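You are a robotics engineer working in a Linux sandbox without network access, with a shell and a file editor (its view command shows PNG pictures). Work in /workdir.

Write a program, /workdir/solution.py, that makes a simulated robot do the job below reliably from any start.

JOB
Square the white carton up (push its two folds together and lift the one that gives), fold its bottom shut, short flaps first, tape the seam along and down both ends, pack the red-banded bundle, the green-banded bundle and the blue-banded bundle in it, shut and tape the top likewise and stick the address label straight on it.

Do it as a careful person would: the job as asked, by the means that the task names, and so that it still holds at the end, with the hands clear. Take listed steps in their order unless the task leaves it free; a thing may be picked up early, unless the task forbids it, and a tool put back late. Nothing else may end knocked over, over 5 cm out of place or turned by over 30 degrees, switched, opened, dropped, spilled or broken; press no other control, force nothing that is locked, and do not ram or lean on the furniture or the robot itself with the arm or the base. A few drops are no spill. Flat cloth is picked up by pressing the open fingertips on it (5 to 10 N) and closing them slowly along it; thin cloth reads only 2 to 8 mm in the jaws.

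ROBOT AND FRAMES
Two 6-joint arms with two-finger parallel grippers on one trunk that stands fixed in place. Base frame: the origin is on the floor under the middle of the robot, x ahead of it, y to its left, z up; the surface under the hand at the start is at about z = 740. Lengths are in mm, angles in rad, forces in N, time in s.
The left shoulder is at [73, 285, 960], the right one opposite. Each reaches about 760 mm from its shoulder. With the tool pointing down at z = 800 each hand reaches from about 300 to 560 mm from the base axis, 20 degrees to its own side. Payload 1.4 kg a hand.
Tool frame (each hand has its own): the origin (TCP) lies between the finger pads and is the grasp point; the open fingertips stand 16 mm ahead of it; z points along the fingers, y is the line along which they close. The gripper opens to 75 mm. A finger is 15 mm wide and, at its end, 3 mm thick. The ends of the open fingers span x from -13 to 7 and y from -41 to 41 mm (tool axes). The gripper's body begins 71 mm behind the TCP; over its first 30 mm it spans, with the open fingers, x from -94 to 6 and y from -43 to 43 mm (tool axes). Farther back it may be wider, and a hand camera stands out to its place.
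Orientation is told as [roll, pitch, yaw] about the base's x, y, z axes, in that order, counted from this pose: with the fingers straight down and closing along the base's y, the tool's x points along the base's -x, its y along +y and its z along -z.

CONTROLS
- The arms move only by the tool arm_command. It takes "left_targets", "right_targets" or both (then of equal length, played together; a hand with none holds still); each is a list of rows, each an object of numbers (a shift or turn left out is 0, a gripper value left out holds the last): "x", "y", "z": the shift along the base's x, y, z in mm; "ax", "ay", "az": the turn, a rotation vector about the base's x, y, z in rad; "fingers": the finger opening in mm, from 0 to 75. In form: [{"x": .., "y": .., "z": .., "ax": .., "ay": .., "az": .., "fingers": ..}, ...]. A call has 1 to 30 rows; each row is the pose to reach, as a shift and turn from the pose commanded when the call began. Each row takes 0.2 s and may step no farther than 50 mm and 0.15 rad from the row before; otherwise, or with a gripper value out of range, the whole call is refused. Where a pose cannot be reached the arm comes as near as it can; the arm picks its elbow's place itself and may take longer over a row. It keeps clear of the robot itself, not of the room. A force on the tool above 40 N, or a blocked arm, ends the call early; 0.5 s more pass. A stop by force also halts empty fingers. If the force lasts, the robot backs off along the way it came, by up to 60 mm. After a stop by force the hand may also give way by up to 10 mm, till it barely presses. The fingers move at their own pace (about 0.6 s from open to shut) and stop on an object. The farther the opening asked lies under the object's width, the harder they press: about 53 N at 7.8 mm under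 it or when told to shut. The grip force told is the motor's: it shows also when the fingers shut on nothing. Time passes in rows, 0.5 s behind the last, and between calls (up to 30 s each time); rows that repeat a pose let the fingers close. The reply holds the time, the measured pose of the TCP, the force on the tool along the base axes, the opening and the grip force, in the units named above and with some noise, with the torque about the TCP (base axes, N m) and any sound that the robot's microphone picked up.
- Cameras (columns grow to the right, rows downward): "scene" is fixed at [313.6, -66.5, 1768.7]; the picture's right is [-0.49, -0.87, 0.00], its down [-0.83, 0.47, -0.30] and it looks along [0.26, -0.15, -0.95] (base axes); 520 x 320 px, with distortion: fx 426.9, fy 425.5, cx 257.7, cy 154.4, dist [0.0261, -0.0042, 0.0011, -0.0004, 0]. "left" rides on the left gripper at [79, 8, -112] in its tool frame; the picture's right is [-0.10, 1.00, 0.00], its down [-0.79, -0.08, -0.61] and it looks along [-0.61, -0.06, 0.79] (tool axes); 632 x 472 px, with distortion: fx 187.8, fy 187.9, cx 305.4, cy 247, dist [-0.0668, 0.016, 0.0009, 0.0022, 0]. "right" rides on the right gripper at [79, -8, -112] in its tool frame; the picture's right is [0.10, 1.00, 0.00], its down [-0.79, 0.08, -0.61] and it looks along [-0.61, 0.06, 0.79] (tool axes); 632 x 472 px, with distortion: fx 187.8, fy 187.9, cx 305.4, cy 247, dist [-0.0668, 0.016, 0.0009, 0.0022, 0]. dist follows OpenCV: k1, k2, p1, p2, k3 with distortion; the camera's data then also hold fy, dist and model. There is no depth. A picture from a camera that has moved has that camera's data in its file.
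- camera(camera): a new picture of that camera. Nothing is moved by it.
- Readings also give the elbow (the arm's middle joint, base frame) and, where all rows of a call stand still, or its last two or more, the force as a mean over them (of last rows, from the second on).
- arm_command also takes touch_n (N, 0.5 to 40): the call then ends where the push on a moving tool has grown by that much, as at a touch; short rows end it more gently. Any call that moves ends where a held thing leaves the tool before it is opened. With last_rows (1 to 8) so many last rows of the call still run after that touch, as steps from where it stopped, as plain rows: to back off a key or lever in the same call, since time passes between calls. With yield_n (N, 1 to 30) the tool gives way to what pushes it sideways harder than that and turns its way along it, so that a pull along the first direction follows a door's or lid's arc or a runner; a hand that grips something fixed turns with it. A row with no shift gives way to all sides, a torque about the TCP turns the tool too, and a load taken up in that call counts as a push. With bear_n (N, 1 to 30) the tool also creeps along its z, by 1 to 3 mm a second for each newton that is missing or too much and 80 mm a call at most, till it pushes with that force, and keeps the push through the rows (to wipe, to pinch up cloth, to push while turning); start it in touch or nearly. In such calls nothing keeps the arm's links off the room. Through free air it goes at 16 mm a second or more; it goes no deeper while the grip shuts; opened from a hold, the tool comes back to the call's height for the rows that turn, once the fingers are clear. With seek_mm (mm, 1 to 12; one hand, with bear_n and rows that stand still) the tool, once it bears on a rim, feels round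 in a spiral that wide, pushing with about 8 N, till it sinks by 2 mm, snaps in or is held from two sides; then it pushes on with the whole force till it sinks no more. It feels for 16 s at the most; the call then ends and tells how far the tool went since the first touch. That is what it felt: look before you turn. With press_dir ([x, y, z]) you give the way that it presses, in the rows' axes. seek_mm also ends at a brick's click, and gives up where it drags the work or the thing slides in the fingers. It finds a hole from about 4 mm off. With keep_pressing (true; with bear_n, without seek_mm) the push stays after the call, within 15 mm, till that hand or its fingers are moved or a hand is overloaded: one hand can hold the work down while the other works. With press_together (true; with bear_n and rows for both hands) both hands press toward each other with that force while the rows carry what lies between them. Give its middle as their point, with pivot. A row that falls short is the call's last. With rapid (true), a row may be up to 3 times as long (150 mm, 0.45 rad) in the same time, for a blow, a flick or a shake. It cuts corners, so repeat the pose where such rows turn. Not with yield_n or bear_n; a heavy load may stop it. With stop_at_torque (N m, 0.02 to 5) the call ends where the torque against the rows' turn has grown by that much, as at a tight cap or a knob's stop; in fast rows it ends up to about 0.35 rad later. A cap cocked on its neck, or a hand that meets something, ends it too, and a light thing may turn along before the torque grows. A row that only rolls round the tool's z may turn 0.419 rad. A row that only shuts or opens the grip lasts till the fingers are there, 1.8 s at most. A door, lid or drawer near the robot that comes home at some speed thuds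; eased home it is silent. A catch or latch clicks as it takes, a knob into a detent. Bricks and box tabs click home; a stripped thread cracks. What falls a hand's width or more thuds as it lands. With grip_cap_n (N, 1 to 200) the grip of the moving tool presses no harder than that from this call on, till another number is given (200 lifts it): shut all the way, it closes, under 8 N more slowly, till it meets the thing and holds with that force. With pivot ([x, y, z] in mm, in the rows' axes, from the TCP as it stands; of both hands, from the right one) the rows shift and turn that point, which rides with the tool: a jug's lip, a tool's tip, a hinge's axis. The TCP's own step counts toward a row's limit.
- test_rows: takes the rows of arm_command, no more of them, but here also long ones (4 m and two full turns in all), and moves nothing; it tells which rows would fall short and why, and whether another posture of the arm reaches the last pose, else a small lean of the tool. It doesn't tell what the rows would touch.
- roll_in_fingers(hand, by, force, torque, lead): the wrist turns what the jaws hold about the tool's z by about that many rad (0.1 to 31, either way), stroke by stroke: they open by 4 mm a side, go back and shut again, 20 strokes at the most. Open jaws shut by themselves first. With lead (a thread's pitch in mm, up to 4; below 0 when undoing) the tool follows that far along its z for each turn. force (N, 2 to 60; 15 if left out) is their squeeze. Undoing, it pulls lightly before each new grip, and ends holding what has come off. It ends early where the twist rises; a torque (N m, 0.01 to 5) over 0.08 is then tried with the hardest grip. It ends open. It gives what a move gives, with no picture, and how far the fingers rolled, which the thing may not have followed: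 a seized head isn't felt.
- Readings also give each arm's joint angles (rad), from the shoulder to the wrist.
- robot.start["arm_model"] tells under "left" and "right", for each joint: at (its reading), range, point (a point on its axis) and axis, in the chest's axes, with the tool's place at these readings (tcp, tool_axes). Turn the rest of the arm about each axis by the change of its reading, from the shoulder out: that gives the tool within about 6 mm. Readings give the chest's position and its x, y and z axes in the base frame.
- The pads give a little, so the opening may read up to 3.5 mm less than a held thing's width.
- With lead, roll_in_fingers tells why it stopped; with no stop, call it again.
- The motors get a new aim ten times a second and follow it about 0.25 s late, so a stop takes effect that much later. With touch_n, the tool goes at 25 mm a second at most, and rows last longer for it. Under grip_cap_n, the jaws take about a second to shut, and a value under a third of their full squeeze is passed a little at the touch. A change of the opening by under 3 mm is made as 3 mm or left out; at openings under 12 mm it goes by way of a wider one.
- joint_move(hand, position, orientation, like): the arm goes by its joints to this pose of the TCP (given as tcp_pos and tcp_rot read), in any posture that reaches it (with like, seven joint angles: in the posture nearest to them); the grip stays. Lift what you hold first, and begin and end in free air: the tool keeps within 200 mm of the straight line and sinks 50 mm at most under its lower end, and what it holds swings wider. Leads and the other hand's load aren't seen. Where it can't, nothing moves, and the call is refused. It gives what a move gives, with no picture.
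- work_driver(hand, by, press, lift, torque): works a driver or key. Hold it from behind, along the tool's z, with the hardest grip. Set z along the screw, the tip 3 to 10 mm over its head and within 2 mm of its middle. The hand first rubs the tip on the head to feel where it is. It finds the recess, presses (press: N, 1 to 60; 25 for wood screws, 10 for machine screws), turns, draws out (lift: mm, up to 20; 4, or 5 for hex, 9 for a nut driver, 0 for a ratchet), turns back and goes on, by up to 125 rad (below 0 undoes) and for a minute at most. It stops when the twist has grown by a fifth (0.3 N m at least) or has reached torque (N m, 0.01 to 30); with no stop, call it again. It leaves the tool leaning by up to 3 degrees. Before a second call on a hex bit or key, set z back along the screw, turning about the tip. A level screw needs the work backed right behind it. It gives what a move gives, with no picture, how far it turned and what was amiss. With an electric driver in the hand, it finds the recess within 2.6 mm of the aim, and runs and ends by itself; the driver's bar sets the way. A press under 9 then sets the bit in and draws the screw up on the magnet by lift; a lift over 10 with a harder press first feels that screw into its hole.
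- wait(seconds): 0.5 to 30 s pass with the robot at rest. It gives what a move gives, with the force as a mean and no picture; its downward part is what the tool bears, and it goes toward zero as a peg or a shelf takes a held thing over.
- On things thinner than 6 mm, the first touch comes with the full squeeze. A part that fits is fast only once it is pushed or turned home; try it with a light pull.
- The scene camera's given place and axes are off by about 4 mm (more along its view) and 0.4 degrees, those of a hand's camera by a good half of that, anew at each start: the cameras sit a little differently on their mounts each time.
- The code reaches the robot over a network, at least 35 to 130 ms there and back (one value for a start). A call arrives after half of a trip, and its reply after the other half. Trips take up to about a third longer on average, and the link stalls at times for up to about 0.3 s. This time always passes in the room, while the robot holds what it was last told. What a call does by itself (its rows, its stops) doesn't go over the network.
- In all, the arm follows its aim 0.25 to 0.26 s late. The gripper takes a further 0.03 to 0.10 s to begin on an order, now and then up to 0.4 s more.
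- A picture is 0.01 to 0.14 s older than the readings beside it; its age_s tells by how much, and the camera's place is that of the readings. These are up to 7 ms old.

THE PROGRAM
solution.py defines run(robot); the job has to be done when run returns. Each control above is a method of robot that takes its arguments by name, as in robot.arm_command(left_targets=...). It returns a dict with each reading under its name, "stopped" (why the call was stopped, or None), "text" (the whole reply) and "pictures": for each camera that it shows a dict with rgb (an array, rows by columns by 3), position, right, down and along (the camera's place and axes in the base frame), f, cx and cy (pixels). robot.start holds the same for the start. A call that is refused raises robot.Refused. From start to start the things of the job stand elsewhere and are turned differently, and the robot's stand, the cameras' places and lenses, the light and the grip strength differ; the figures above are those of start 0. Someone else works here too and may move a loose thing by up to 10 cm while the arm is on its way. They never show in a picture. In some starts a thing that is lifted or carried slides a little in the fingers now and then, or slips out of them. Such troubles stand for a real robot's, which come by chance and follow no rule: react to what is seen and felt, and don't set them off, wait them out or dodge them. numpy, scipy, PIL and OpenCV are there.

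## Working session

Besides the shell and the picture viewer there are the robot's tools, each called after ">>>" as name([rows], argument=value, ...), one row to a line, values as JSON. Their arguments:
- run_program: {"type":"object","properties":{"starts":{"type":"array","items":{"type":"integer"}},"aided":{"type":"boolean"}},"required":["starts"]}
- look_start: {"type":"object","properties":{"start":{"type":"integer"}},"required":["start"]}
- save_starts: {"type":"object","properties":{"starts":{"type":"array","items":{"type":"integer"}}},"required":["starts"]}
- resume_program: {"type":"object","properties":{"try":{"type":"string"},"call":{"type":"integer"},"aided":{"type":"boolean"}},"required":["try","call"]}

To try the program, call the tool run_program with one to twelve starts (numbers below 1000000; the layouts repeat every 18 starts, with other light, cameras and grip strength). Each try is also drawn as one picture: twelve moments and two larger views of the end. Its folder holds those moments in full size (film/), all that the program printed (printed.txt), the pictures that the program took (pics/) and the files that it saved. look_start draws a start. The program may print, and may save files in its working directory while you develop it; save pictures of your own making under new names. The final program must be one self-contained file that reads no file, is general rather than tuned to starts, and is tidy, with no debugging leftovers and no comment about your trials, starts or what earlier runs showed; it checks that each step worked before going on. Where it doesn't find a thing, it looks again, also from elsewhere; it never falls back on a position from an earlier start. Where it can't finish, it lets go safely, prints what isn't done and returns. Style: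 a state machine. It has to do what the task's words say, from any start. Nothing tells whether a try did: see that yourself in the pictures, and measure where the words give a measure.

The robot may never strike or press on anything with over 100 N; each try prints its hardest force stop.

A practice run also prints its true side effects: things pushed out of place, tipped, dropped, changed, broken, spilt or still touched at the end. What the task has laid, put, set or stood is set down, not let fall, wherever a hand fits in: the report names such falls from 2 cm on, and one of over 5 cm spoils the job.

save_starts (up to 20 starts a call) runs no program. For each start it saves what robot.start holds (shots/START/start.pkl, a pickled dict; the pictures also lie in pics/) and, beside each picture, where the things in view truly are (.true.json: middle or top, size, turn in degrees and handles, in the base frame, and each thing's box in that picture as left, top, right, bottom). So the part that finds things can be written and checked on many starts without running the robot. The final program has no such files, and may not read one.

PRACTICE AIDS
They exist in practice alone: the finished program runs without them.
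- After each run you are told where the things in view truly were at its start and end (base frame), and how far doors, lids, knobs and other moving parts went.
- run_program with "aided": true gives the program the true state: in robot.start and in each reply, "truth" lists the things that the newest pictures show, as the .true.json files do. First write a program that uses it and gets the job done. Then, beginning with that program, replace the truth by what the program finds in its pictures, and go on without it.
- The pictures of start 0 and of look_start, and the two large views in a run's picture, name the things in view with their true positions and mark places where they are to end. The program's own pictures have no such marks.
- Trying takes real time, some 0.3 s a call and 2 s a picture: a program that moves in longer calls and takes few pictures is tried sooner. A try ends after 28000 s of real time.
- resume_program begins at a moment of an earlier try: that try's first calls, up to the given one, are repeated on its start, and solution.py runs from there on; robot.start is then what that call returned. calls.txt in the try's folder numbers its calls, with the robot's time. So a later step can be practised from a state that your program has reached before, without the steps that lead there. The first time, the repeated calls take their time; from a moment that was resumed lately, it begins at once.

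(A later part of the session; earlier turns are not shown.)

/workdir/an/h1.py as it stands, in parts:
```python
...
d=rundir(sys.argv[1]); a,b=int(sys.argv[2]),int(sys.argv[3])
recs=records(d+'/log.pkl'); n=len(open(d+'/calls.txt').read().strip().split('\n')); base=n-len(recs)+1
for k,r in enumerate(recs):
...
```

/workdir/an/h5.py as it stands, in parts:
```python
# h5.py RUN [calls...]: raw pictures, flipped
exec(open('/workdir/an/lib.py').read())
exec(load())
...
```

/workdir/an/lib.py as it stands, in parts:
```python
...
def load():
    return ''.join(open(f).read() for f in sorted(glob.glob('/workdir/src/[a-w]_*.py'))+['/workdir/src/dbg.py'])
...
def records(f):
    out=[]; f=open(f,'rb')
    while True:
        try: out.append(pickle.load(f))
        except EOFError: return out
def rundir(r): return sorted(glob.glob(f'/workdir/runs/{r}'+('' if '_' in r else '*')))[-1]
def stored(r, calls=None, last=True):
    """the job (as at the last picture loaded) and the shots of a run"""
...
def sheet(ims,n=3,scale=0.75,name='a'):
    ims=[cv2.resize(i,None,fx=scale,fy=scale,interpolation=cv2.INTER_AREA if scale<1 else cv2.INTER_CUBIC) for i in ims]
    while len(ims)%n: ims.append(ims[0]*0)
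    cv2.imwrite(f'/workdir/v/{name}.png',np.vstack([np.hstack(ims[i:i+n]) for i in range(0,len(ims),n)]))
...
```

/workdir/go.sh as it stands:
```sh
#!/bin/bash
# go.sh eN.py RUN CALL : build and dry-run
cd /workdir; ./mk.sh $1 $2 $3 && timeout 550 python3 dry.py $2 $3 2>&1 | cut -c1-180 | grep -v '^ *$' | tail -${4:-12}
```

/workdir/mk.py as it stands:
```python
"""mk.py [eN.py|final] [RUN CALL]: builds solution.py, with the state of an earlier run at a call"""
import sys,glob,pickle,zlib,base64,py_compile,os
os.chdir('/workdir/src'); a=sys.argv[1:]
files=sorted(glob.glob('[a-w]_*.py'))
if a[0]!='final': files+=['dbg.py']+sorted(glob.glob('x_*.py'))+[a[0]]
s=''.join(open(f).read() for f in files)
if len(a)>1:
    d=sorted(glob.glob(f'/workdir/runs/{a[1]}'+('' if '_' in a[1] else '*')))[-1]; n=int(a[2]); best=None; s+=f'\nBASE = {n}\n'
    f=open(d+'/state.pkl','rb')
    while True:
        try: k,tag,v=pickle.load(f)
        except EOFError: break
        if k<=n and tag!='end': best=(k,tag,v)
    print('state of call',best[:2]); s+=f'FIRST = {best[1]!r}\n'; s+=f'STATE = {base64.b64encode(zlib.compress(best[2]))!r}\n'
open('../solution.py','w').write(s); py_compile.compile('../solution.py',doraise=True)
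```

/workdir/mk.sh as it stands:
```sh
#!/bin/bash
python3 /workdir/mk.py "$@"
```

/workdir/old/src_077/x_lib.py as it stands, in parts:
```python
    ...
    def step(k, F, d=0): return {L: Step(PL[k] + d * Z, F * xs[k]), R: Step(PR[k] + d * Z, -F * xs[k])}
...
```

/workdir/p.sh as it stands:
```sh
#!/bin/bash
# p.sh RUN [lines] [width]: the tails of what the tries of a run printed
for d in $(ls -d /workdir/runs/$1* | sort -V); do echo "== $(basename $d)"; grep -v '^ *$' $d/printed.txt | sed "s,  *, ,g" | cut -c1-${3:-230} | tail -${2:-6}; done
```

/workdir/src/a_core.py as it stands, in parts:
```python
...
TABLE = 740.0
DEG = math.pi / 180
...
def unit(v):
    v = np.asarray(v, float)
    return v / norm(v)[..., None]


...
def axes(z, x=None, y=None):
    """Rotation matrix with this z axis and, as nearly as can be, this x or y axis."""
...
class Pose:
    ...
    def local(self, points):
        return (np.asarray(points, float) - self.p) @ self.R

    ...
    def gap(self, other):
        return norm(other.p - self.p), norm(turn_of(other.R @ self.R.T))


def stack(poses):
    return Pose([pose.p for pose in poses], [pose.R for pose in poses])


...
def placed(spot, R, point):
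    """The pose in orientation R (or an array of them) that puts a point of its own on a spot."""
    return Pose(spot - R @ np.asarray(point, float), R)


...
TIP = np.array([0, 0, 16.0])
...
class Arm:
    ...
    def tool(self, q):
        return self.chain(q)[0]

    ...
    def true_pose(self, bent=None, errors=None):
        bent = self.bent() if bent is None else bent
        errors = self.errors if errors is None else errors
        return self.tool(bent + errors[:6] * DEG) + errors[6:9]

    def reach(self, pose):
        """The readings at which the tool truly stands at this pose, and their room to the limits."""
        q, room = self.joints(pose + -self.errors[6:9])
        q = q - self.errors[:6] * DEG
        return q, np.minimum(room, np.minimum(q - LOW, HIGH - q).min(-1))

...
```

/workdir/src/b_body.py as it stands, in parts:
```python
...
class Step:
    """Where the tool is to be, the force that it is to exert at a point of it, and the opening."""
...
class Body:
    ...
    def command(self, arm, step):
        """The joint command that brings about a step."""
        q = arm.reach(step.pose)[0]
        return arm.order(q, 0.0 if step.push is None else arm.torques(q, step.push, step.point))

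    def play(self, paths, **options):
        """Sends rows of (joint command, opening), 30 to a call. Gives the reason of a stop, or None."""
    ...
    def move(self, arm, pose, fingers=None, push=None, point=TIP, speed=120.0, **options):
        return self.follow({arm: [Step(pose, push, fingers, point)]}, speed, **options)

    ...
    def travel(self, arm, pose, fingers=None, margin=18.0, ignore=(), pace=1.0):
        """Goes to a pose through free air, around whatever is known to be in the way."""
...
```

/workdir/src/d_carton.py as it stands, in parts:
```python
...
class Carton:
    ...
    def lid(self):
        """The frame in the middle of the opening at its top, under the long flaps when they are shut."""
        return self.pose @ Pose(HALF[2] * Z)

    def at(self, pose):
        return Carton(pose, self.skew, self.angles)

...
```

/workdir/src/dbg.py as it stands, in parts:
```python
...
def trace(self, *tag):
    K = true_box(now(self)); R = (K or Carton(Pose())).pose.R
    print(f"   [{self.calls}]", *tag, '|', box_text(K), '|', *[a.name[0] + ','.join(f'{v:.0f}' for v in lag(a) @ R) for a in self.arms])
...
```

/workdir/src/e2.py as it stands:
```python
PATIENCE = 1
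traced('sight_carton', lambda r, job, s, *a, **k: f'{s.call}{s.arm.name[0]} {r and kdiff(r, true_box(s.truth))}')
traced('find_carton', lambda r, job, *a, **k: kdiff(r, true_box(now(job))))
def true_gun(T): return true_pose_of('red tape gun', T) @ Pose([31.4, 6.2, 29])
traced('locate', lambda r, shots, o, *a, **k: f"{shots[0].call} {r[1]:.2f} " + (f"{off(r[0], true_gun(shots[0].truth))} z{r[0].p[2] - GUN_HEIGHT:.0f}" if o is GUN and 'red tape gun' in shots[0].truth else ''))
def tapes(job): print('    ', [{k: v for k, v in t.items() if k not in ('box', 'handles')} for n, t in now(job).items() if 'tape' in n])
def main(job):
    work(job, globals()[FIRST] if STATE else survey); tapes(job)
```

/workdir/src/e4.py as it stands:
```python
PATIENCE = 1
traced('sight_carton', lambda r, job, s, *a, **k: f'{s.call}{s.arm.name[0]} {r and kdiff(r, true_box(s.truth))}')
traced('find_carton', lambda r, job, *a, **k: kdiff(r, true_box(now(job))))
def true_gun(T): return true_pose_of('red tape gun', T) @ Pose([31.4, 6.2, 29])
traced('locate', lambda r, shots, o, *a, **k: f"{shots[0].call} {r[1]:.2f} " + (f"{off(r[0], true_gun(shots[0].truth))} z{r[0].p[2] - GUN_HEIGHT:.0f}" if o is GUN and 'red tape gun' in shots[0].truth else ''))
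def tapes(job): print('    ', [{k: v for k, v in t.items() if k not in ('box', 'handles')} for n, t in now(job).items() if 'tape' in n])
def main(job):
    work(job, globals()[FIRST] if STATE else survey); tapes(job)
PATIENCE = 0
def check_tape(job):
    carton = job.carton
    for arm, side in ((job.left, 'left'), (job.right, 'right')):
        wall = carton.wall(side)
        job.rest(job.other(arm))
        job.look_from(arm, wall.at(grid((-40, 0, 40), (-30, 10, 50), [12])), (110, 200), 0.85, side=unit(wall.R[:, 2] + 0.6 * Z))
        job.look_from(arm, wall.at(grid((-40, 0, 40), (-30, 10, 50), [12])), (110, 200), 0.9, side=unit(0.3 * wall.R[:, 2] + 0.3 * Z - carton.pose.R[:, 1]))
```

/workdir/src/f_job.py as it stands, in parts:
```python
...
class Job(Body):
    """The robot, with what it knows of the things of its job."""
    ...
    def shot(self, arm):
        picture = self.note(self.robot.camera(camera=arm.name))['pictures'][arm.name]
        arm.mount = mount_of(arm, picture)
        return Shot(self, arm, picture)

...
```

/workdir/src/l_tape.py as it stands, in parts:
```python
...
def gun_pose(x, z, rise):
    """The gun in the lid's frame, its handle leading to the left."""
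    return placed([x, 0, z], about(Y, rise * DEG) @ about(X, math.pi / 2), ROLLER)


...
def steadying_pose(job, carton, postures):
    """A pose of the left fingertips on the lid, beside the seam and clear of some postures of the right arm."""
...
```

View /workdir/v/a.png

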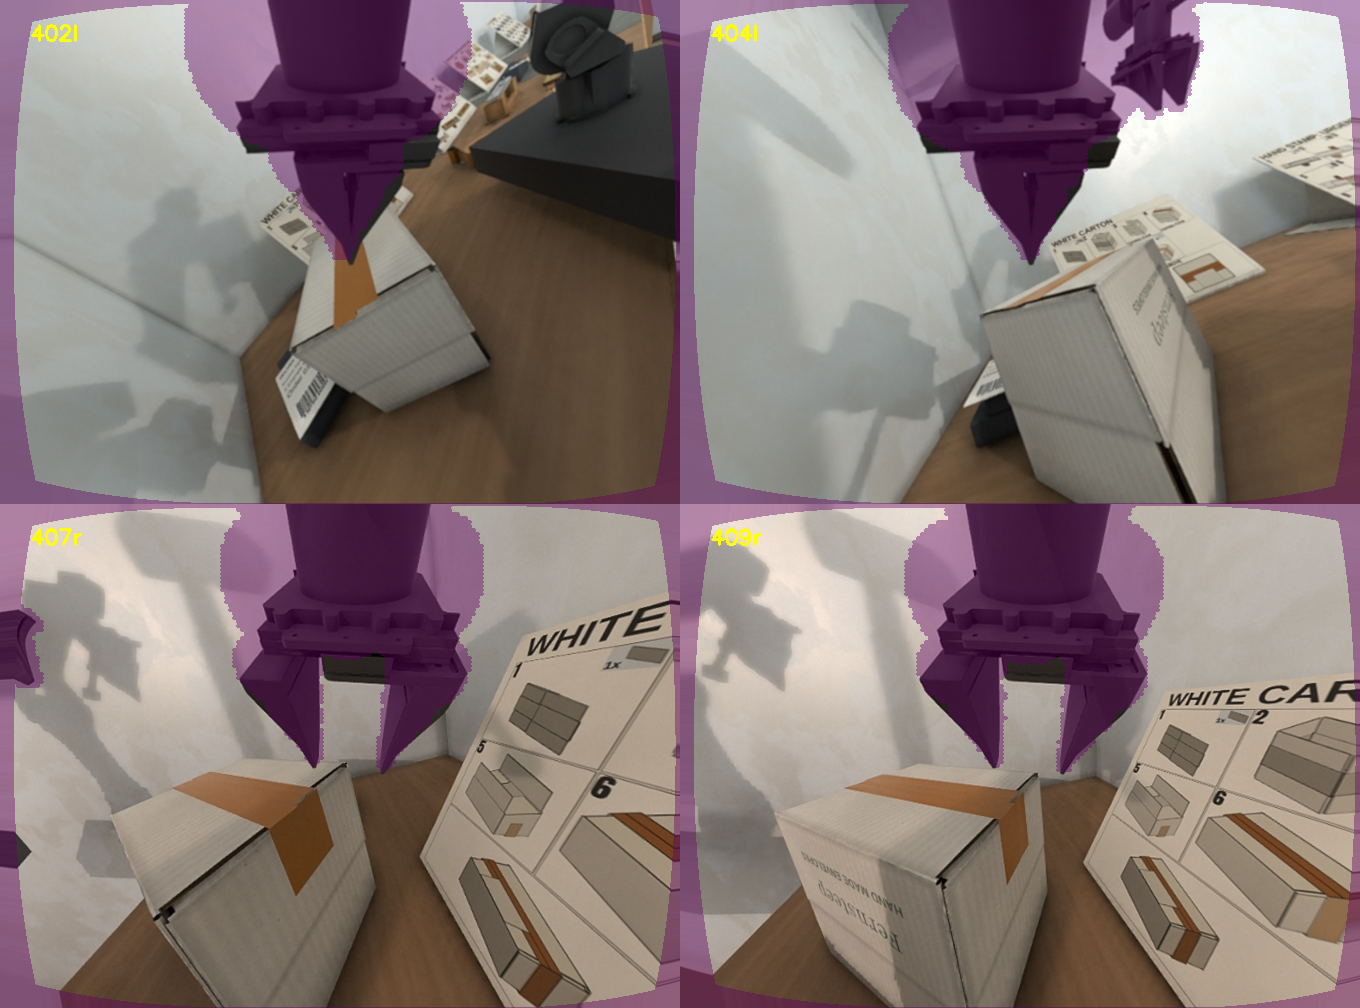

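```bash
cd /workdir && ls old/x old/e | tr '\n' ' '; grep -ln "ROLLER\|roller" old/x/*.py old/e/*.py; cat old/x/x_gun.py 2>/dev/null | sed -n 1,140p
```

```text
old/e: e10.py e11.py e12.py e13.py e14.py e15.py e16.py e17.py e18.py e19.py e20.py e21.py e22.py e23.py e24.py e25.py e26.py e27.py e28.py e29.py e30.py e31.py e32.py e33.py e34.py e35.py e36.py e37.py e38.py e39.py e40.py e41.py e42.py e43.py e44.py e45.py e46.py e47.py e48.py e49.py e50.py e51.py e52.py e53.py e54.py e55.py e56.py e57.py e58.py e59.py e60.py e7.py e8.py e9.py off.py  old/x: x_flip.py x_fold.py x_gun.py x_iron.py x_label.py x_lib.py x_pack.py x_pinch.py x_shut.py old/x/x_gun.py
old/e/e34.py
old/e/e35.py
old/e/e36.py
old/e/e40.py
old/e/e41.py
old/e/e42.py
old/e/e43.py
old/e/e45.py
old/e/e46.py
old/e/e47.py
old/e/e48.py
old/e/e52.py
old/e/e55.py
ROLLER, ROLLER_R = np.array([108.0, -59, 0]), 12.5
GUN_BALLS = np.array([(26 * math.cos(a), 26 * math.sin(a), 0, 30) for a in np.arange(6) * math.pi / 3] + [(110, -62, z, 13) for z in (-16, 0, 16)] + [(70, -35, z, 18) for z in (-12, 12)]
                     + [(x, -24, 0, 16) for x in range(-70, -181, -22)], float)
def true_gun():
    t = TRUTH['red tape gun']; return Pose(t['centre'], about(Z, t['yaw'] * DEG)) @ Pose([31.4, 6.2, 0])
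def gun_grip(x=-90, tilt=0.0, depth=4, flip=1):
    R = about(Y, -tilt * DEG) @ axes(-Z, x=X if flip else -X); return Pose(np.array([x, -24, 0]) + depth * R[:, 2], R)
def gun_pose(centre, t, alpha):
    """the roller's centre, the way of travel, and the handle's angle above it"""
    a = alpha * DEG; x = -(math.cos(a) * t + math.sin(a) * Z); y = -math.sin(a) * t + math.cos(a) * Z; R = np.column_stack([x, y, np.cross(x, y)])
    return Pose(centre - R @ ROLLER, R)
def look_at(b, arm, spot, eye, wide=25):
    """a pose from which the camera, near eye, sees the spot"""
    cam = np.array([79, 8 * arm.side, -112.]); view = unit([-0.1, 0, 1]); eyes = eye + np.random.default_rng(0).normal(0, wide, (12, 3)); P = []
    for e in eyes:
        ok = TURNS[(TURNS @ view) @ unit(spot - e) > 0.96]; P.append((e - ok @ cam, ok))
    P = Pose(np.vstack([p[0] for p in P]), np.vstack([p[1] for p in P])); r = b.rate(arm, P); print('look', round(r.max(), 2)); return P[int((r + 0.1 * P.R[:, 2, 0]).argmax())]
def gun_truth(b):
    for t in b.reply.get('truth') or []:
        if 'tape' in t['name']: print('    ', {k: v for k, v in t.items() if k not in ('box',)})
def ring(radius, z, count=40):
    spots = [np.array([math.cos(a), math.sin(a), 0]) for a in np.arange(count + 1) * 2 * math.pi / count]
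    return [(radius * a + z * Z, radius * b + z * Z, unit(a + b)) for a, b in zip(spots, spots[1:])]
def redness(shot):
    rgb = shot.rgb.astype(np.float32); return rgb[..., 0] - 1.4 * rgb[..., 1]
def refine(shot, image, outline, pose, prior, radii=(10, 6, 3, 2), least=12, seen=None):
    camera, change = shot.camera(), np.zeros(6); image = blurred(image, 0.8)
    for radius in radii:
        at, normal = outline.pixels(shot, pose.nudged(change), camera)
        found, good = find_edges(image, at, normal, radius, least); good &= shot.inside(at) & (True if seen is None else seen)
        if good.sum() < 10: return pose, 0, 9
        def misfit(x): return ((shot.project(pose.nudged(x).at(outline.points[good]), camera) - found[good]) * normal[good]).sum(-1)
        change = solve(misfit, change, prior, max(0.5, radius / 5), 4)[0]
    return pose.nudged(change), good.mean(), np.median(np.abs(misfit(change)))
HUB = Outline(ring(38, 26), 10, 1)
def tape(b, K, g, pics=False):
    L, R = b.left, b.right; pt = g.local(ROLLER); t = K.pose.R[:, 0] * np.sign(K.pose.R[1, 0]); F = Pose(K.pose.p + 53.5 * Z, axes(Z, x=t)); y = F.R[:, 1]; d = np.zeros(3)
    def G(s, h, a): return gun_pose(F.at(d + [s, 0, h]), t, a) @ g
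    def go(*rows):
        b.follow({R: [Step(G(s, h, a), ft * t - fz * Z, point=pt) for s, h, a, ft, fz in rows]}, 45); K2 = true_box(b); print(BASE + b.calls, rows[-1], np.round(F.local(K2.pose.p)), end=''); brief(b, R, F, pt)
        return F.local(R.true_pose().at(pt))
    go((-140, -48, 85, 0, 0)); b.settle(R); go((-125.5, -48, 85, 3, 0)); p = go((-125.5, -48, 85, 6.5, 0), (-125.5, -48, 85, 6.5, 0)); d[0] = 0 if DRY else np.clip(p[0] + 125.5, -8, 8)
    go((-125.5, -16, 85, 6, -1)); go((-127, -16, 85, 0, 0), (-131, 19, 85, 0, -1), (-104, 19, 82, 0, 0)); p = go((-104, 12.5, 82, 0, 3), (-104, 12.5, 82, 0, 6)); d[2] = 0 if DRY else np.clip(p[2] - 12.5, -8, 8)
    go((-65, 12.5, 82, 1, 6)); go((-25, 12.5, 82, 1, 6))
    b.move(L, L.aim.pose, speed=60); b.shift(L, 70 * Z + 40 * t); park(b); show_box(b)
    go((20, 12.5, 60, 1, 6)); go((65, 12.5, 38, 1, 6)); go((104, 12.5, 18, 1, 6)); go((106, 15, 18, 0, 0), (133, 17, 10, 0, 0), (133, -24, 0, 0, 0)); b.settle(R); MEMO['d'] = d
    near(b, K, g)
def near(b, K, g):
    L, R = b.left, b.right; pt = g.local(ROLLER); t = K.pose.R[:, 0] * np.sign(K.pose.R[1, 0]); F = Pose(K.pose.p + 53.5 * Z, axes(Z, x=t)); d = MEMO['d']
    def G(s, h, a): return gun_pose(F.at(d + [s, 0, h]), t, a) @ g
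    def go(*rows):
        b.follow({R: [Step(G(s, h, a), ft * t - fz * Z, point=pt) for s, h, a, ft, fz in rows]}, 45); K2 = true_box(b); print(BASE + b.calls, rows[-1], np.round(F.local(K2.pose.p)), end=''); brief(b, R, F, pt)
    qs = [R.reach(G(*x))[0] for x in ((126, -24, 0), (126, -66, 0), (126, -66, 32))]; qs += [R.order(q, R.torques(q, -6 * t, pt)) for q in qs]; opts = []; down = TURNS[TURNS[:, 2, 2] < -0.4]; push = -9 * Z + 2.5 * t
    for s in (40, 65, 85):
        for k in (-55, 55):
            P = Pose(F.at([s, k, 0]) - down @ TIP, down); r = b.rate(L, P, opening=0, touching=True, ignore=('arm',)); ok = np.flatnonzero(r > 0.4)
            if not len(ok): continue
            q = L.reach(P[ok])[0]; q = np.array([q, [L.order(x, L.torques(x, push, TIP)) for x in q]]); r = b.clearance(L, q, opening=0, ignore=('carton',), other_q=qs).min(0); opts.append((r.max(), s, k, P[ok][int(r.argmax())]))
    r, s, k, P = max(opts, key=lambda o: o[0]); print('press', round(r, 2), s, k, P.R[:, 2] @ F.R)
    b.travel(L, P + 25 * Z, 0); b.settle(L); b.move(L, P, push=-4 * Z, speed=60); brief(b, L, F); b.move(L, P, push=push, speed=60); brief(b, L, F)
    go((125.5, -24, 0, -2.5, 0)); go((125.5, -24, 0, -6, 0)); go((125.5, -66, 0, -6, 1)); snap(b, L, 'l0')
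    for a in (12, 22, 28, 34): go((125.5, -66, a, -5, 0))
    go((125.5, -66, 32, 0, 0), (150, -66, 20, 0, 0)); snap(b, L, 'l1')
    b.move(L, P, speed=60); b.shift(L, 60 * Z); park(b); show_box(b)
```

```bash
cd /workdir && tail -n 12 old/e/e47.py old/e/e48.py old/e/e52.py old/e/e55.py | cut -c1-260; for r in $(grep -l "125.5" runs/0[3-6]*/printed.txt | tail -6); do echo == $r; grep -v '^ *$' $r | sed "s,  *, ,g" | grep -A12 "press" | cut -c1-150 | head -14; done
```

```text
==> old/e/e47.py <==
    drop(b, K); print([(a, [round(float(b.rate(R, stack([G(125, h, a)]), ignore=('arm',))[0]), 2) for h in (0, -50)]) for a in range(0, 60, 10)]); put(b, K)
    A = 30; path = [(-30, 12.5, 80), (20, 12.5, 65), (70, 12.5, 50), (113, 12.5, 40), (126, 0, A), (126, -50, A), (150, -50, 55)]
    qs = [R.reach(G(*x))[0] for x in path]; opts = []
    for s in (-40, 0, 40):
        spot = K.pose.p + 54 * Z + s * t - 55 * y; P = Pose(spot - TURNS @ TIP, TURNS); r = b.rate(L, P, opening=0, touching=True, ignore=('arm',)); ok = np.flatnonzero(r > 0.3)
        q = L.reach(P[ok])[0]; r = np.minimum(r[ok], np.min([b.clearance(L, q, opening=0, ignore=('carton',), touching=True, other_q=o) for o in qs], 0) / 25); opts.append((r.max(), s, P[ok][int(r.argmax())]))
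    r, s, P = max(opts, key=lambda o: o[0]); print([round(o[0], 2) for o in opts], P.R[:, 2] @ F.R, P.R[:, 0] @ F.R)
    b.travel(L, P + 25 * Z, 0); b.settle(L); b.move(L, P, push=-12 * Z, speed=60); brief(b, L, F)
    for k, x in enumerate([(20, 12.5, 65, 0, 5), (70, 12.5, 50, 0, 5), (85, 12.5, 45, 0, 3), (130, 14, A, 0, 0), (132, -30, A, 0, 0), (122, -30, A, -3, 0), (122, -30, A, -5.5, 0), (122, -52, A, -5.5, 1), (122, -52, 45, -4, 0), (122, -52, 58, -4, 0), (122, -62,
        print(k, BASE + b.calls + 1, end=' '); go(*x)
        if k in (4, 7, 8, 9, 10, 12): snap(b, L, f'l{k}')
    print(' ' * 2500)

==> old/e/e48.py <==
def run(robot):
    b = Body(robot); restore(b); L, R = b.left, b.right
    K = show_box(b); K.pose = level(K.pose); g = gun_grip(-85, 15); pt = g.local(ROLLER)
    t = -K.pose.R[:, 0]; c = K.pose.p + 47.5 * Z + 8 * t; F = Pose(c, axes(Z, x=t)); y = F.R[:, 1]
    def G(s, h, a): return gun_pose(c + s * t + h * Z, t, a) @ g
    def go(s, h, a, ft, fz):
        b.follow({R: [Step(G(s, h, a), ft * t - fz * Z, point=pt)]}, 40); print((s, h, a, ft, fz), end=''); brief(b, R, F, pt)
    A = 18
    for k, x in enumerate([(113, 13, A, 0, 0), (130, 10, A, 0, 0), (131, -8, A, 0, 0), (131, -22, A, 0, 0), (125.5, -22, A, -2.5, 0), (125.5, -22, A, -5.5, 0), (125.5, -48, A, -5.5, 1), (125.5, -48, A + 8, -5, 0), (125.5, -48, A + 16, -5, 0), (150, -48, A + 16
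        print(k, BASE + b.calls + 1, end=' '); go(*x)
        if k >= 1: snap(b, L, f'l{k:02}')
    print(' ' * 2500)

==> old/e/e52.py <==
        spot = K.flap(side, -1, phi * DEG).at([0, FLAP, BOARD]) + 88 * t + inward * n
        return Step(bar_pose(spot, -t, 1, 8, -sg * roll), V * (0.12 * n - Z), 75, bar_point(1))
    S = [bar('back', *x) for x in ((0, 3, 12), (0, 7, 12), (12, 9, 12), (25, 9.5, 10), (40, 8.5, 8), (55, 7, 5), (70, 6.5, 2), (90, 8, 0), (90, 12, 0))]
    b.follow({L: [Step(L.true_pose()), Step(L.true_pose() + 100 * Z), Step(S[0].pose + 25 * Z)]}, 100); b.settle(L); show_box(b, 'over')
    drive(b, L, S, F, (0, 0, 12, 25, 40, 55, 70, 90, 90), first=9)
    b.follow({R: [tips(4, 0), tips(50, 0)]}, 80); show_box(b, 'R off'); snap(b, R, 'r0')
    G = true_gun(); g = gun_grip(-80, 0); P = G @ g; pt = g.local(ROLLER); print(R.reach(P))
    b.travel(R, P + 70 * Z, 70); b.settle(R); snap(b, R, 'r1'); b.things.pop('red tape gun'); b.move(R, P, speed=50); b.settle(R); snap(b, R, 'r2'); b.grip(R, 0); print('o', R.opening)
    R.load = np.c_[g.local(GUN_BALLS[:, :3]), GUN_BALLS[:, 3]]; R.weight = (4.0, g.local([0, -8, 0])); b.shift(R, 60 * Z, speed=60); snap(b, R, 'r3')
    K = show_box(b); K.pose = level(K.pose); t = -K.pose.R[:, 0]; c = K.pose.p + 53.5 * Z; F = Pose(c, axes(Z, x=t))
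    b.travel(R, gun_pose(c - 150 * t - 45 * Z, t, 85) @ g); b.settle(R); brief(b, R, F, pt); snap(b, R, 'r4'); snap(b, L, 'l4'); snap(b, 'scene', 's4'); gun_truth(b)
    print(' ' * 2500)

==> old/e/e55.py <==
def run(robot):
    b = Body(robot); restore(b); L, R = b.left, b.right
    K = show_box(b); K.pose = level(K.pose); g = Pose([-6, -3, 0]) @ gun_grip(-80, 0)
    pt = g.local(ROLLER); t = K.pose.R[:, 0] * np.sign(K.pose.R[1, 0]); F = Pose(K.pose.p + 53.5 * Z, axes(Z, x=t)); d = MEMO['d']
    def G(s, h, a): return gun_pose(F.at(d + [s, 0, h]), t, a) @ g
    def go(*rows):
        b.follow({R: [Step(G(s, h, a), ft * t - fz * Z, point=pt) for s, h, a, ft, fz in rows]}, 45); K2 = true_box(b); print(BASE + b.calls, rows[-1], np.round(F.local(K2.pose.p)), end=''); brief(b, R, F, pt)
    pass
    park(b)
    for a in (5, 15, 22, 28, 34, 40, 50): go((125.5, -66, a, 0, 0)); snap(b, R, f'a{a}')
    go((150, -66, 50, 0, 0)); snap(b, R, 'b0'); go((200, -66, 30, 0, 0)); snap(b, R, 'b1'); snap(b, L, 'b2'); snap(b, 'scene', 'b3')
    print(' ' * 2500)
== runs/058_start1/printed.txt
== runs/059_start1/printed.txt
== runs/061_start1/printed.txt
== runs/062_start1/printed.txt
== runs/067_start1/printed.txt
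press 0.41 30 55 [-0.59 -0.23 -0.77]
SHORT 238 left row 27 (row 27: the arm would meet the other arm; short by 33.0 mm and 0.105 rad)
SHORT 239 left row 1 (row 1: the arm would meet the other arm; short by 12.0 mm and 0.035 rad)
 l [-104. 234. 481.] off[0. 0. 0.] F[ 0. 2. -1.]
240 (132, -24, 18, 0, 0) [ 0. -0. -53.] r [154. -3. -37.] off[16. -3. -8.] F[ 3. -2. 3.]
241 (125.5, -24, 18, -2.5, 0) [ 0. -0. -53.] r [130. 5. -41.] off[ -2. 5. -13.] F[-6. 4. 6.]
242 (125.5, -24, 18, -6, 0) [-20. 3. -53.] r [110. 14. -33.] off[-22. 14. -4.] F[ 3. -1. 5.]
243 (125.5, -50, 18, -6, 1) [-20. 3. -53.] r [111. 16. -60.] off[-22. 16. -5.] F[ 3. -1. 3.]
245 (125.5, -50, 35, -5, 0) [-26. 2. -53.] r [104. 14. -57.] off[-28. 14. -2.] F[-3. 3. 4.]
246 (150, -50, 35, 0, 0) [-26. 2. -54.] r [172. -1. -64.] off[15. -1. -9.] F[ 4. -1. 4.]
SHORT 248 left row 11 (row 11: the arm would meet the other arm; short by 8.0 mm and 0.035 rad)
SHORT 250 left row 4 (row 4: the arm would meet the other arm; short by 22.0 mm and 0.07 rad)
[250] box [ 449. -198. 866.] yaw -93 xz -0.00 zz -1.00 th 87 Lb90 Rb90 Fb90 Bb90
== runs/069_start1/printed.txt
press -34.43 85 55 [ 0.03 -0.46 -0.89]
 l [89. 60. 1.] off[4. 5. 1.] F[ 2. 1. -6.]
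 l [90. 60. 2.] off[5. 5. 2.] F[ 1. 0. -10.]
245 (125.5, -24, 0, -2.5, 0) [ 0. -0. -53.] r [130. 1. -35.] off[-3. 1. -6.] F[-7. 3. 6.]
246 (125.5, -24, 0, -6, 0) [ -0. -0. -53.] r [129. 1. -35.] off[-3. 1. -6.] F[-11. 2. 6.]
247 (125.5, -66, 0, -6, 1) [ -3. 2. -53.] r [126. 1. -77.] off[-6. 1. -6.] F[ 3. -3. -1.]
249 (125.5, -66, 12, -5, 0) [ -5. 5. -54.] r [125. 0. -77.] off[-7. 0. -6.] F[-1. -2. 2.]
SHORT 250 right row 1 (row 1: the arm would meet the other arm; short by 3.0 mm and 0.017 rad)
250 (125.5, -66, 22, -5, 0) [ -5. 5. -54.] r [124. 2. -75.] off[0. 0. 0.] F[-6. 2. 5.]
SHORT 251 right row 1 (row 1: the arm would meet the other arm; short by 9.0 mm and 0.017 rad)
251 (125.5, -66, 28, -5, 0) [ -5. 5. -54.] r [124. 2. -75.] off[0. 0. 0.] F[-6. 1. 4.]
SHORT 252 right row 1 (row 1: the arm would meet the other arm; short by 8.0 mm and 0.017 rad)
252 (125.5, -66, 34, -5, 0) [ -5. 5. -54.] r [124. 2. -75.] off[0. 0. 0.] F[-7. 0. 5.]
```

```bash
cd /workdir && cp src/e2.py src/e4.py && cat >> src/e4.py <<'EOF'
PATIENCE = 0
def trace2(self, *tag):
    trace(self, *tag)
    if isinstance(tag[0], tuple) and tag[0][0] < -100: self.shot(self.right); print('      F', self.right.force, self.left.force)
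Job.trace = trace2
UNTIL = ('put_gun_down',)
EOF
./go.sh e4.py 092 358 2 | cut -c1-100
```

```text
state of call (358, 'tape')
     [{'name': 'red tape gun', 'centre': [31.0, -546.0, 790.0], 'size': [307.0, 125.0, 58.0], 'yaw':
end 391
```

>>> resume_program(try="092_start6", call=358, aided=true)

```text
start 6: the program ran to its end; ended at 702 s after 25 calls; force stops 0; side effects: order carton front bottom is still touched; order gun is still touched; bundle red is still touched; bundle green is still touched; bundle blue is still touched; picture: runs/094_start6/film.png
truly, at the start (base frame, mm): red-banded bundle middle [506.0, -210.0, 757.0], turned -76.0 degrees; white carton inside top [280.0, -216.0, 818.0], turned -135.0 degrees; green-banded bundle middle [407.0, -18.0, 757.0], turned 102.0 degrees; blue-banded bundle middle [508.0, 81.0, 757.0], turned -119.0 degrees; address label middle [590.0, -110.0, 815.0], turned -135.0 degrees; white carton front top flap middle [374.0, -310.0, 742.0], turned to 0.0 degrees (shut 90.0, open 0.0); white carton back top flap middle [268.0, -416.0, 751.0], turned to 0.0 degrees (shut 90.0, open 0.0); white carton left top flap middle [396.0, -283.0, 748.0], turned to 0.0 degrees (shut 90.0, open 0.0); white carton back wall middle [205.0, -354.0, 751.0], turned to 178.0 degrees (shut 90.0, open 0.0); white carton left wall middle [336.0, -223.0, 748.0], turned to 2.0 degrees (shut 90.0, open 0.0); carton leaflet middle [505.0, -547.0, 873.0], turned -135.0 degrees; white carton left bottom flap middle [276.0, -163.0, 748.0], turned to 0.0 degrees (shut 90.0, open 0.0); white carton front bottom flap middle [248.0, -185.0, 742.0], turned to 0.0 degrees (shut 90.0, open 0.0); white carton back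 bottom flap middle [142.0, -291.0, 751.0], turned to 0.0 degrees (shut 90.0, open 0.0); red tape gun middle [30.0, -548.0, 769.0], turned -35.0 degrees; label feeder middle [609.0, -128.0, 777.0], turned -135.0 degrees
truly, at the end (base frame, mm): red-banded bundle middle [78.0, -105.0, 873.0], turned -15.0 degrees; white carton inside top [442.0, -185.0, 911.0], turned 97.0 degrees; green-banded bundle middle [77.0, -10.0, 873.0], turned 165.0 degrees; blue-banded bundle middle [80.0, 84.0, 873.0], turned -15.0 degrees; white carton front bottom flap middle [480.0, -180.0, 917.0], turned to 90.3 degrees (shut 90.0, open 0.0); white carton right bottom flap middle [435.0, -115.0, 913.0], turned to 90.0 degrees (shut 90.0, open 0.0); red tape gun middle [398.0, 92.0, 903.0], turned -86.0 degrees; white carton back bottom flap middle [405.0, -197.0, 917.0], turned to 90.2 degrees (shut 90.0, open 0.0); white carton right wall middle [428.0, -78.0, 866.0], turned to 92.4 degrees (shut 90.0, open 0.0); white carton back wall middle [367.0, -202.0, 866.0], turned to 87.6 degrees (shut 90.0, open 0.0); white carton right top flap middle [428.0, -78.0, 782.0], turned to 0.0 degrees (shut 90.0, open 0.0); white carton back top flap middle [367.0, -201.0, 778.0], turned to 0.6 degrees (shut 90.0, open 0.0); label feeder middle [609.0, -128.0, 777.0], turned -135.0 degrees; carton leaflet middle [505.0, -547.0, 873.0], turned -135.0 degrees
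truly, parts that move: white carton front top flap turns from 90 (shut) to 0 (open) degrees: 0 at the start, 0 to 0 on the way, 0 at the end; white carton back top flap turns from 90 (shut) to 0 (open) degrees: 0 at the start, 0 to 5 on the way, 0.6 at the end; white carton left top flap turns from 90 (shut) to 0 (open) degrees: 0 at the start, 0 to 0 on the way, 0 at the end; white carton back wall turns from 90 (shut) to 0 (open) degrees: 178 at the start, 87.6 to 178 on the way, 87.6 at the end; white carton left wall turns from 90 (shut) to 0 (open) degrees: 2 at the start, 2 to 92.4 on the way, 92.4 at the end; white carton left bottom flap turns from 90 (shut) to 0 (open) degrees: 0 at the start, 0 to 89.7 on the way, 89.7 at the end; white carton front bottom flap turns from 90 (shut) to 0 (open) degrees: 0 at the start, 0 to 90.3 on the way, 90.3 at the end; white carton back bottom flap turns from 90 (shut) to 0 (open) degrees: 0 at the start, 0 to 90.3 on the way, 90.2 at the end
```

```bash
cd /workdir && ./p.sh 094 30 150; cat > an/h6.py <<'EOF'
# h6.py RUN x0 x1 y0 y1 scale [calls]: crops of raw pictures, flipped
exec(open('/workdir/an/lib.py').read())
exec(load())
x0,x1,y0,y1=map(int,sys.argv[2:6]); sc=float(sys.argv[6])
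job,shots=stored(sys.argv[1],[int(a) for a in sys.argv[7:]] or None)
ims=[]
for s in shots:
    im=s.rgb[::-1,::-1,::-1][y0:y1,x0:x1].copy(); cv2.putText(im,str(s.call),(3,14),0,0.5,(0,255,255),1); ims.append(im)
sheet(ims,min(4,len(ims)),sc)
EOF
python3 an/h6.py 094 180 520 200 504 1.1
```

```text
== 094_start6
[358] -> tape t=642 real=60
 [361] hold 0.96 [-77.35 -24.88 -11.2 ] [-0.12 -4.24 0.26] | [ 436. -186. 865.] yaw -82 th 88 L90 R90 F90 B90 f3 b3 | l-1,-2,-1 r1,1,-3
 [362] (140, -45, 85, 0, 0) | [ 436. -186. 865.] yaw -82 th 88 L90 R90 F90 B90 f3 b3 | l-1,-2,-1 r-1,-2,-1
 [365] (np.float64(125.5), -45, 85, -3, 0) | [ 437. -186. 866.] yaw -82 th 88 L90 R90 F90 B90 b3 | l0,-4,-2 r-3,-1,-0
 [366] (np.float64(125.5), -45, 85, -7, 0) | [ 437. -186. 865.] yaw -82 th 88 L90 R90 F90 B90 b3 | l0,-3,-2 r-4,-0,0
 [367] (np.float64(125.5), -13, 85, -6.5, -1) | [ 439. -184. 867.] yaw -82 th 88 L90 R90 F90 B90 b3 | l-1,-2,-2 r-2,3,1
 [369] (104, 22, 82, 0, 0) | [ 439. -184. 866.] yaw -82 th 88 L90 R90 F90 B90 b3 | l-1,-2,-2 r0,1,1
 [370] (104, 15.5, 82, 0, 7) | [ 437. -185. 866.] yaw -82 th 88 L90 R90 F90 B90 b3 | l-1,-2,-2 r1,-7,-8
 [371] (25, 15.5, 82, -1, 7) | [ 437. -185. 866.] yaw -82 th 88 L90 R90 F90 B90 b3 | l-1,-2,-2 r-2,1,-0
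 [375] (-104, 15.5, 18, -1, 7) | [ 437. -181. 869.] yaw -82 [ 0.04 -0. 1. ] th 88 L90 R90 F90 B90 b3 | l3,-0,-1 r-2,3,2
 F [-2. -4.6 4. ] [-0.1 0.6 -0.6]
 [377] (-133, -21, -10, 0, 0) | [ 437. -185. 866.] yaw -82 th 88 L90 R90 F90 B90 b3 | l3,-0,-1 r3,-2,1
 F [-0.7 -2. -3.2] [-0.4 -0.1 -1.1]
 [379] steady 25.01700206060542 | [ 437. -185. 866.] yaw -82 th 88 L90 R90 F90 B90 b3 | l3,-0,-1 r0,-0,0
STOP 383 stopped in row 12 (left hand): the arm was blocked (hand on something outside); the commanded pose is now the measured one
 at: tape:job.follow({left: [Step(steady, -4 * Z), Step(stea < follow:raise Failed('a move was cut short: ' + stopped)
tape: a move was cut short: stopped in row 12 (left hand): the arm was blocked (hand on something outside); the commanded pose is now the measured one
 [{'name': 'red tape gun', 'centre': [398.0, 92.0, 903.0], 'size': [307.0, 125.0, 58.0], 'yaw': -86.0, 'tilt': 90, 'foot_top_z': [816.0, 989.0]}]
end 383
```

View /workdir/v/a.png

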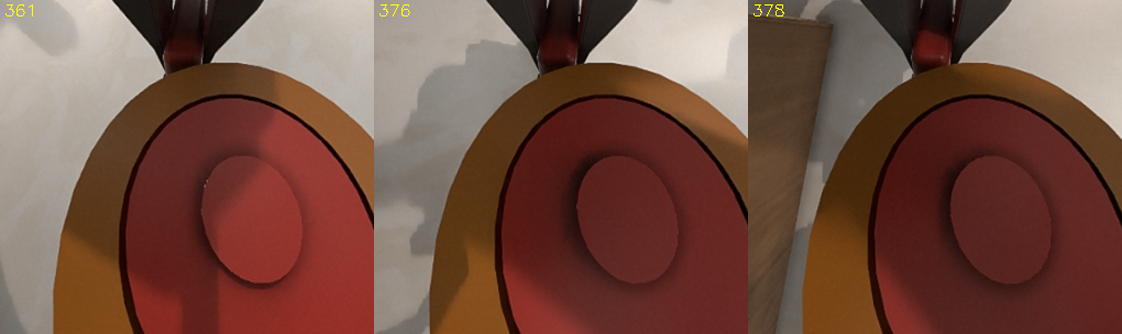

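```bash
cd /workdir && cat > an/h7.py <<'EOF'
exec(open('/workdir/an/lib.py').read())
exec(load())
job,shots=stored('094',[378]); L,R=job.arms; carton=job.carton; along=carton.pose.R[:,0]
felt=np.array([-4,0,-8])
def pose(x,z,rise): return carton.lid @ (gun_pose(x, z, rise) + felt) @ job.gun_hold
post=R.reach(stack([pose(-125.5,-21,-10),pose(-125.5,-63,0)]))[0]
s=steadying_pose(job,carton,post); print(carton.lid.local(s.at(TIP)), s.R[:,2]@carton.pose.R, s.R[:,0]@carton.pose.R)
for f in (4,8,10.5):
    q=job.command(L,Step(s,-f*Z-2.5*along)); q0=L.reach(s)[0]; print(f, L.tool(q).gap(L.tool(q0)), (q-q0)/DEG, L.tool(q).p-L.tool(q0).p)
recs=records(rundir('094')+'/log.pkl')
for r in recs[-3:]: print(r['t'], r['left_tcp_pos'], r['left_contact_force'], r['left_joint angles'], r['text'][:200].replace('\n','|'))
EOF
python3 an/h7.py; grep -h "blocked" runs/*/printed.txt | cut -c1-110 | sort | uniq -c | sort -rn | head -20
```

```text
   [0] steady 24.940966656174766 | no box | l0,0,0 r0,0,0
[-40.  52.   3.] [ 0.27  0.53 -0.8 ] [ 0.5  -0.79 -0.35]
4 (np.float64(43.54302539332296), np.float64(0.1532190258619228)) [-0.71  1.06  1.31  5.87  1.67 -1.04] [-10.89  29.86 -29.76]
8 (np.float64(77.71052534061427), np.float64(0.26205477660114296)) [-0.71  2.94  2.45  9.06  1.5  -1.54] [-25.31  44.44 -58.51]
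10.5 (np.float64(98.9888185935085), np.float64(0.3308237576811115)) [-0.71  4.11  3.16 11.05  1.39 -1.86] [-34.93  54.21 -75.1 ]
698.0 [473.4, -140.6, 961.8] [4.4, -4.1, 0.6] [0.824, 0.904, 0.0, 0.716, 0.929, 1.848, 1.34] t: 698.0|left_tcp_pos: [473.4, -140.6, 961.8]|left_tcp_rot: [-0.553, -0.356, 0.703]|left_contact_force: [4.4, -4.1, 0.6]|left_moment: [0.04, 0.05, -0.09]|left_opening: 0.0|left_grasp_force: 37.7|left_
698.9 [473.4, -139.3, 962.9] [-7.2, 7.7, -2.8] [0.824, 0.909, 0.0, 0.698, 0.948, 1.854, 1.346] t: 698.9|left_tcp_pos: [473.4, -139.3, 962.9]|left_tcp_rot: [-0.548, -0.358, 0.708]|left_contact_force: [-7.2, 7.7, -2.8]|left_moment: [-0.05, -0.04, 0.03]|left_opening: 0.0|left_grasp_force: 37.7|lef
702.4 [478.8, -141.3, 940.5] [1.3, -1.2, 0.5] [0.822, 0.897, 0.0, 0.82, 0.822, 1.864, 1.353] t: 702.4|left_tcp_pos: [478.8, -141.3, 940.5]|left_tcp_rot: [-0.566, -0.361, 0.728]|left_contact_force: [1.3, -1.2, 0.5]|left_moment: [-0.06, -0.07, 0.02]|left_opening: 0.0|left_grasp_force: 37.3|left
      1 tape: a move was cut short: stopped in row 12 (left hand): the arm was blocked (hand on something outside); th
      1 fold_long: a move was cut short: stopped in row 3 (left hand): the arm was blocked (hand on something outside)
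      1 fold_long: a move was cut short: stopped in row 1 (left hand): the arm was blocked (hand on the other arm); th
      1 STOP stopped in row 2 (left hand): the arm was blocked (hand on something outside); the commanded pose is now 
      1 STOP 92 stopped in row 12 (right hand): the arm was blocked; the commanded pose is now the measured one
      1 STOP 91 stopped in row 3 (right hand): the arm was blocked; the commanded pose is now the measured one
      1 STOP 383 stopped in row 12 (left hand): the arm was blocked (hand on something outside); the commanded pose is
      1 STOP 301 stopped in row 3 (left hand): the arm was blocked (hand on something outside); the commanded pose is 
      1 STOP 300 stopped in row 1 (left hand): the arm was blocked (hand on the other arm); the commanded pose is now 
      1 STOP 221 stopped in row 5 (left hand): the arm was blocked (hand on something outside); the commanded pose is 
      1 STOP 220 stopped in row 3 (left hand): the arm was blocked (hand on something outside); the commanded pose is 
      1 STOP 19 stopped in row 10 (left hand): the arm was blocked (hand on something outside); the commanded pose is 
      1 STOP 189 stopped in row 11 (left hand): the arm was blocked; the commanded pose is now the measured one
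      1 STOP 188 stopped in row 11 (left hand): the arm was blocked; the commanded pose is now the measured one
      1 STOP 187 stopped in row 10 (left hand): the arm was blocked; the commanded pose is now the measured one
      1 STOP 186 stopped in row 3 (left hand): the arm was blocked; the commanded pose is now the measured one
```

```bash
cd /workdir && cat > src/e5.py <<'EOF'
def main(job):
    R = job.right; spot = np.array([300., -470, TABLE])
    def info(step):
        q = job.command(R, step); q0 = R.reach(step.pose)[0]; return np.round(R.tool(q).gap(R.tool(q0)), 2), np.round((q - q0) / DEG, 1)
    out = unit((spot - R.base) * [1, 1, 0]); side = np.cross(Z, out)
    for name, z in (('out35', unit(out * 0.6 - 0.8 * Z)), ('out60', unit(out * 0.85 - 0.5 * Z)), ('side45', unit(side * 0.7 - 0.7 * Z))):
        P = placed(spot, axes(z, x=Z), TIP)
        for mode in ('one', 'many'):
            job.travel(R, P + 25 * Z, 0, margin=5)
            if mode == 'one':
                fs = np.arange(1, 25.) * 0.8
                stop = job.play({R: [(job.command(R, Step(P, -f * Z)), None) for f in fs]})
                f = fs[int(stop.split('row ')[1].split()[0]) - 1] if stop and 'row' in stop else fs[-1]
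            else:
                for f in np.arange(2, 24, 1.0):
                    stop = job.play({R: [(job.command(R, Step(P, -f * Z)), None)] * 2})
                    if stop: break
            print(name, mode, round(f, 1), *info(Step(P, -f * Z)), bool(stop), 'at', np.round(R.true_pose().at(TIP) - spot))
            job.move(R, P + 25 * Z)
EOF
./mk.sh e5.py
```

```text
(no output)
```

>>> run_program(starts=[6], aided=true)

```text
start 6: the program crashed; ended at 0 s after 0 calls; force stops 0; side effects: none; picture: runs/095_start6/film.png
truly, at the start (base frame, mm): red-banded bundle middle [506.0, -210.0, 757.0], turned -76.0 degrees; white carton inside top [280.0, -216.0, 818.0], turned -135.0 degrees; green-banded bundle middle [407.0, -18.0, 757.0], turned 102.0 degrees; blue-banded bundle middle [508.0, 81.0, 757.0], turned -119.0 degrees; address label middle [590.0, -110.0, 815.0], turned -135.0 degrees; white carton front top flap middle [374.0, -310.0, 742.0], turned to 0.0 degrees (shut 90.0, open 0.0); white carton back top flap middle [268.0, -416.0, 751.0], turned to 0.0 degrees (shut 90.0, open 0.0); white carton left top flap middle [396.0, -283.0, 748.0], turned to 0.0 degrees (shut 90.0, open 0.0); white carton back wall middle [205.0, -354.0, 751.0], turned to 178.0 degrees (shut 90.0, open 0.0); white carton left wall middle [336.0, -223.0, 748.0], turned to 2.0 degrees (shut 90.0, open 0.0); carton leaflet middle [505.0, -547.0, 873.0], turned -135.0 degrees; white carton left bottom flap middle [276.0, -163.0, 748.0], turned to 0.0 degrees (shut 90.0, open 0.0); white carton front bottom flap middle [248.0, -185.0, 742.0], turned to 0.0 degrees (shut 90.0, open 0.0); white carton back bottom flap middle [142.0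, -291.0, 751.0], turned to 0.0 degrees (shut 90.0, open 0.0); red tape gun middle [30.0, -548.0, 769.0], turned -35.0 degrees; label feeder middle [609.0, -128.0, 777.0], turned -135.0 degrees
truly, at the end (base frame, mm): red-banded bundle middle [506.0, -210.0, 757.0], turned -76.0 degrees; white carton inside top [280.0, -216.0, 818.0], turned -135.0 degrees; green-banded bundle middle [407.0, -18.0, 757.0], turned 102.0 degrees; blue-banded bundle middle [508.0, 81.0, 757.0], turned -119.0 degrees; address label middle [590.0, -110.0, 815.0], turned -135.0 degrees; white carton front top flap middle [374.0, -310.0, 742.0], turned to 0.0 degrees (shut 90.0, open 0.0); white carton back top flap middle [268.0, -416.0, 751.0], turned to 0.0 degrees (shut 90.0, open 0.0); white carton left top flap middle [396.0, -283.0, 748.0], turned to 0.0 degrees (shut 90.0, open 0.0); white carton back wall middle [205.0, -354.0, 751.0], turned to 178.0 degrees (shut 90.0, open 0.0); white carton left wall middle [336.0, -223.0, 748.0], turned to 2.0 degrees (shut 90.0, open 0.0); carton leaflet middle [505.0, -547.0, 873.0], turned -135.0 degrees; white carton left bottom flap middle [276.0, -163.0, 748.0], turned to 0.0 degrees (shut 90.0, open 0.0); white carton front bottom flap middle [248.0, -185.0, 742.0], turned to 0.0 degrees (shut 90.0, open 0.0); white carton back bottom flap middle [142.0, -291.0, 751.0], turned to 0.0 degrees (shut 90.0, open 0.0); red tape gun middle [30.0, -548.0, 769.0], turned -35.0 degrees; label feeder middle [609.0, -128.0, 777.0], turned -135.0 degrees
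truly, parts that move: white carton front top flap turns from 90 (shut) to 0 (open) degrees: 0 at the start, 0 to 0 on the way, 0 at the end; white carton back top flap turns from 90 (shut) to 0 (open) degrees: 0 at the start, 0 to 0 on the way, 0 at the end; white carton left top flap turns from 90 (shut) to 0 (open) degrees: 0 at the start, 0 to 0 on the way, 0 at the end; white carton back wall turns from 90 (shut) to 0 (open) degrees: 178 at the start, 178 to 178 on the way, 178 at the end; white carton left wall turns from 90 (shut) to 0 (open) degrees: 2 at the start, 2 to 2 on the way, 2 at the end; white carton left bottom flap turns from 90 (shut) to 0 (open) degrees: 0 at the start, 0 to 0 on the way, 0 at the end; white carton front bottom flap turns from 90 (shut) to 0 (open) degrees: 0 at the start, 0 to 0 on the way, 0 at the end; white carton back bottom flap turns from 90 (shut) to 0 (open) degrees: 0 at the start, 0 to 0 on the way, 0 at the end
                                                                                                                                                                                                                                                                                                                                                                                                                                                                                                                                                                                                                                                                                                                                                                                                                                                                                                                                                                                                                                                                                                                                                                                                                                                                                                                                                                                                                                                                              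                                                                                                                                                                                                                                                                                                                     
Traceback (most recent call last):
  File "solution.py", line 2492, in run
    try: main(job)
         ~~~~^^^^^
  File "solution.py", line 2506, in main
    job.travel(R, P + 25 * Z, 0, margin=5)
    ~~~~~~~~~~^^^^^^^^^^^^^^^^^^^^^^^^^^^^
  File "solution.py", line 616, in travel
    pose, barred = arm.attainable(pose), []
                   ~~~~~~~~~~~~~~^^^^^^
  File "solution.py", line 322, in attainable
    raise Failed(f'the {self.name} arm cannot reach {np.round(pose.p)}')
<run_path>.Failed: the right arm cannot reach [ 292. -464.  778.]
```

```bash
cd /workdir && sed -i 's/spot = np.array(\[300., -470, TABLE\])/spot = np.array([490., -320, TABLE])/; s/P = placed(spot, axes(z, x=Z), TIP)/P = R.attainable(placed(spot, axes(z, x=Z), TIP))/' src/e5.py && ./mk.sh e5.py && head -20 dry.py && python3 dry.py 6 2>&1 | grep -v '^ *$' | tail
```

```text
"""dry.py RUN CALL | shots/N : runs solution.py on an ideal kinematic robot, to catch slips in the code"""
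import inspect,sys,glob,pickle,os,runpy,numpy as np
from scipy.spatial.transform import Rotation as Rot
def log(d):
    out=[]; f=open(d+'/log.pkl','rb')
    while True:
        try: out.append(pickle.load(f))
        except EOFError: return out
U=np.diag([-1.,1,-1])
class Mock:
    class Refused(Exception): pass
    def __init__(s,start):
        s.start=start; s.r=dict(start); s.r['stopped']=None; s.r['text']=''; s.pics=pickle.load(open('/workdir/shots/1/start.pkl','rb'))
        s.P={h:(np.array(start[h+'_tcp_pos'],float),Rot.from_euler('xyz',start[h+'_tcp_rot']).as_matrix()@U) for h in('left','right')}
    def arm_command(s,left_targets=None,right_targets=None,**kw):
        for h,T in(('left',left_targets),('right',right_targets)):
            if not T: continue
            assert len(T)<=30; p0,R0=s.P[h]; pl,Rl=p0,R0
            for t in T:
                p=p0+[t.get(k,0) for k in 'xyz']; R=Rot.from_rotvec([t.get(k,0) for k in('ax','ay','az')]).as_matrix()@R0
Traceback (most recent call last):
  File "/workdir/dry.py", line 43, in <module>
    d=sorted(glob.glob(f'/workdir/runs/{a}'+('' if '_' in a else '*')))[-1]; L=log(d); import re; m=re.findall(r'^BASE = (\d+)',open(d+'/solution.py').read(),re.M); n=int(sys.argv[2])-(int(m[-1]) if m else 0); st={}; T={}
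      ~~~~~~~~~~~~~~~~~~~~~~~~~~~~~~~~~~~~~~~~~~~~~~~~~~~~~~~~~~~~~~~~~^^^^
IndexError: list index out of range
```

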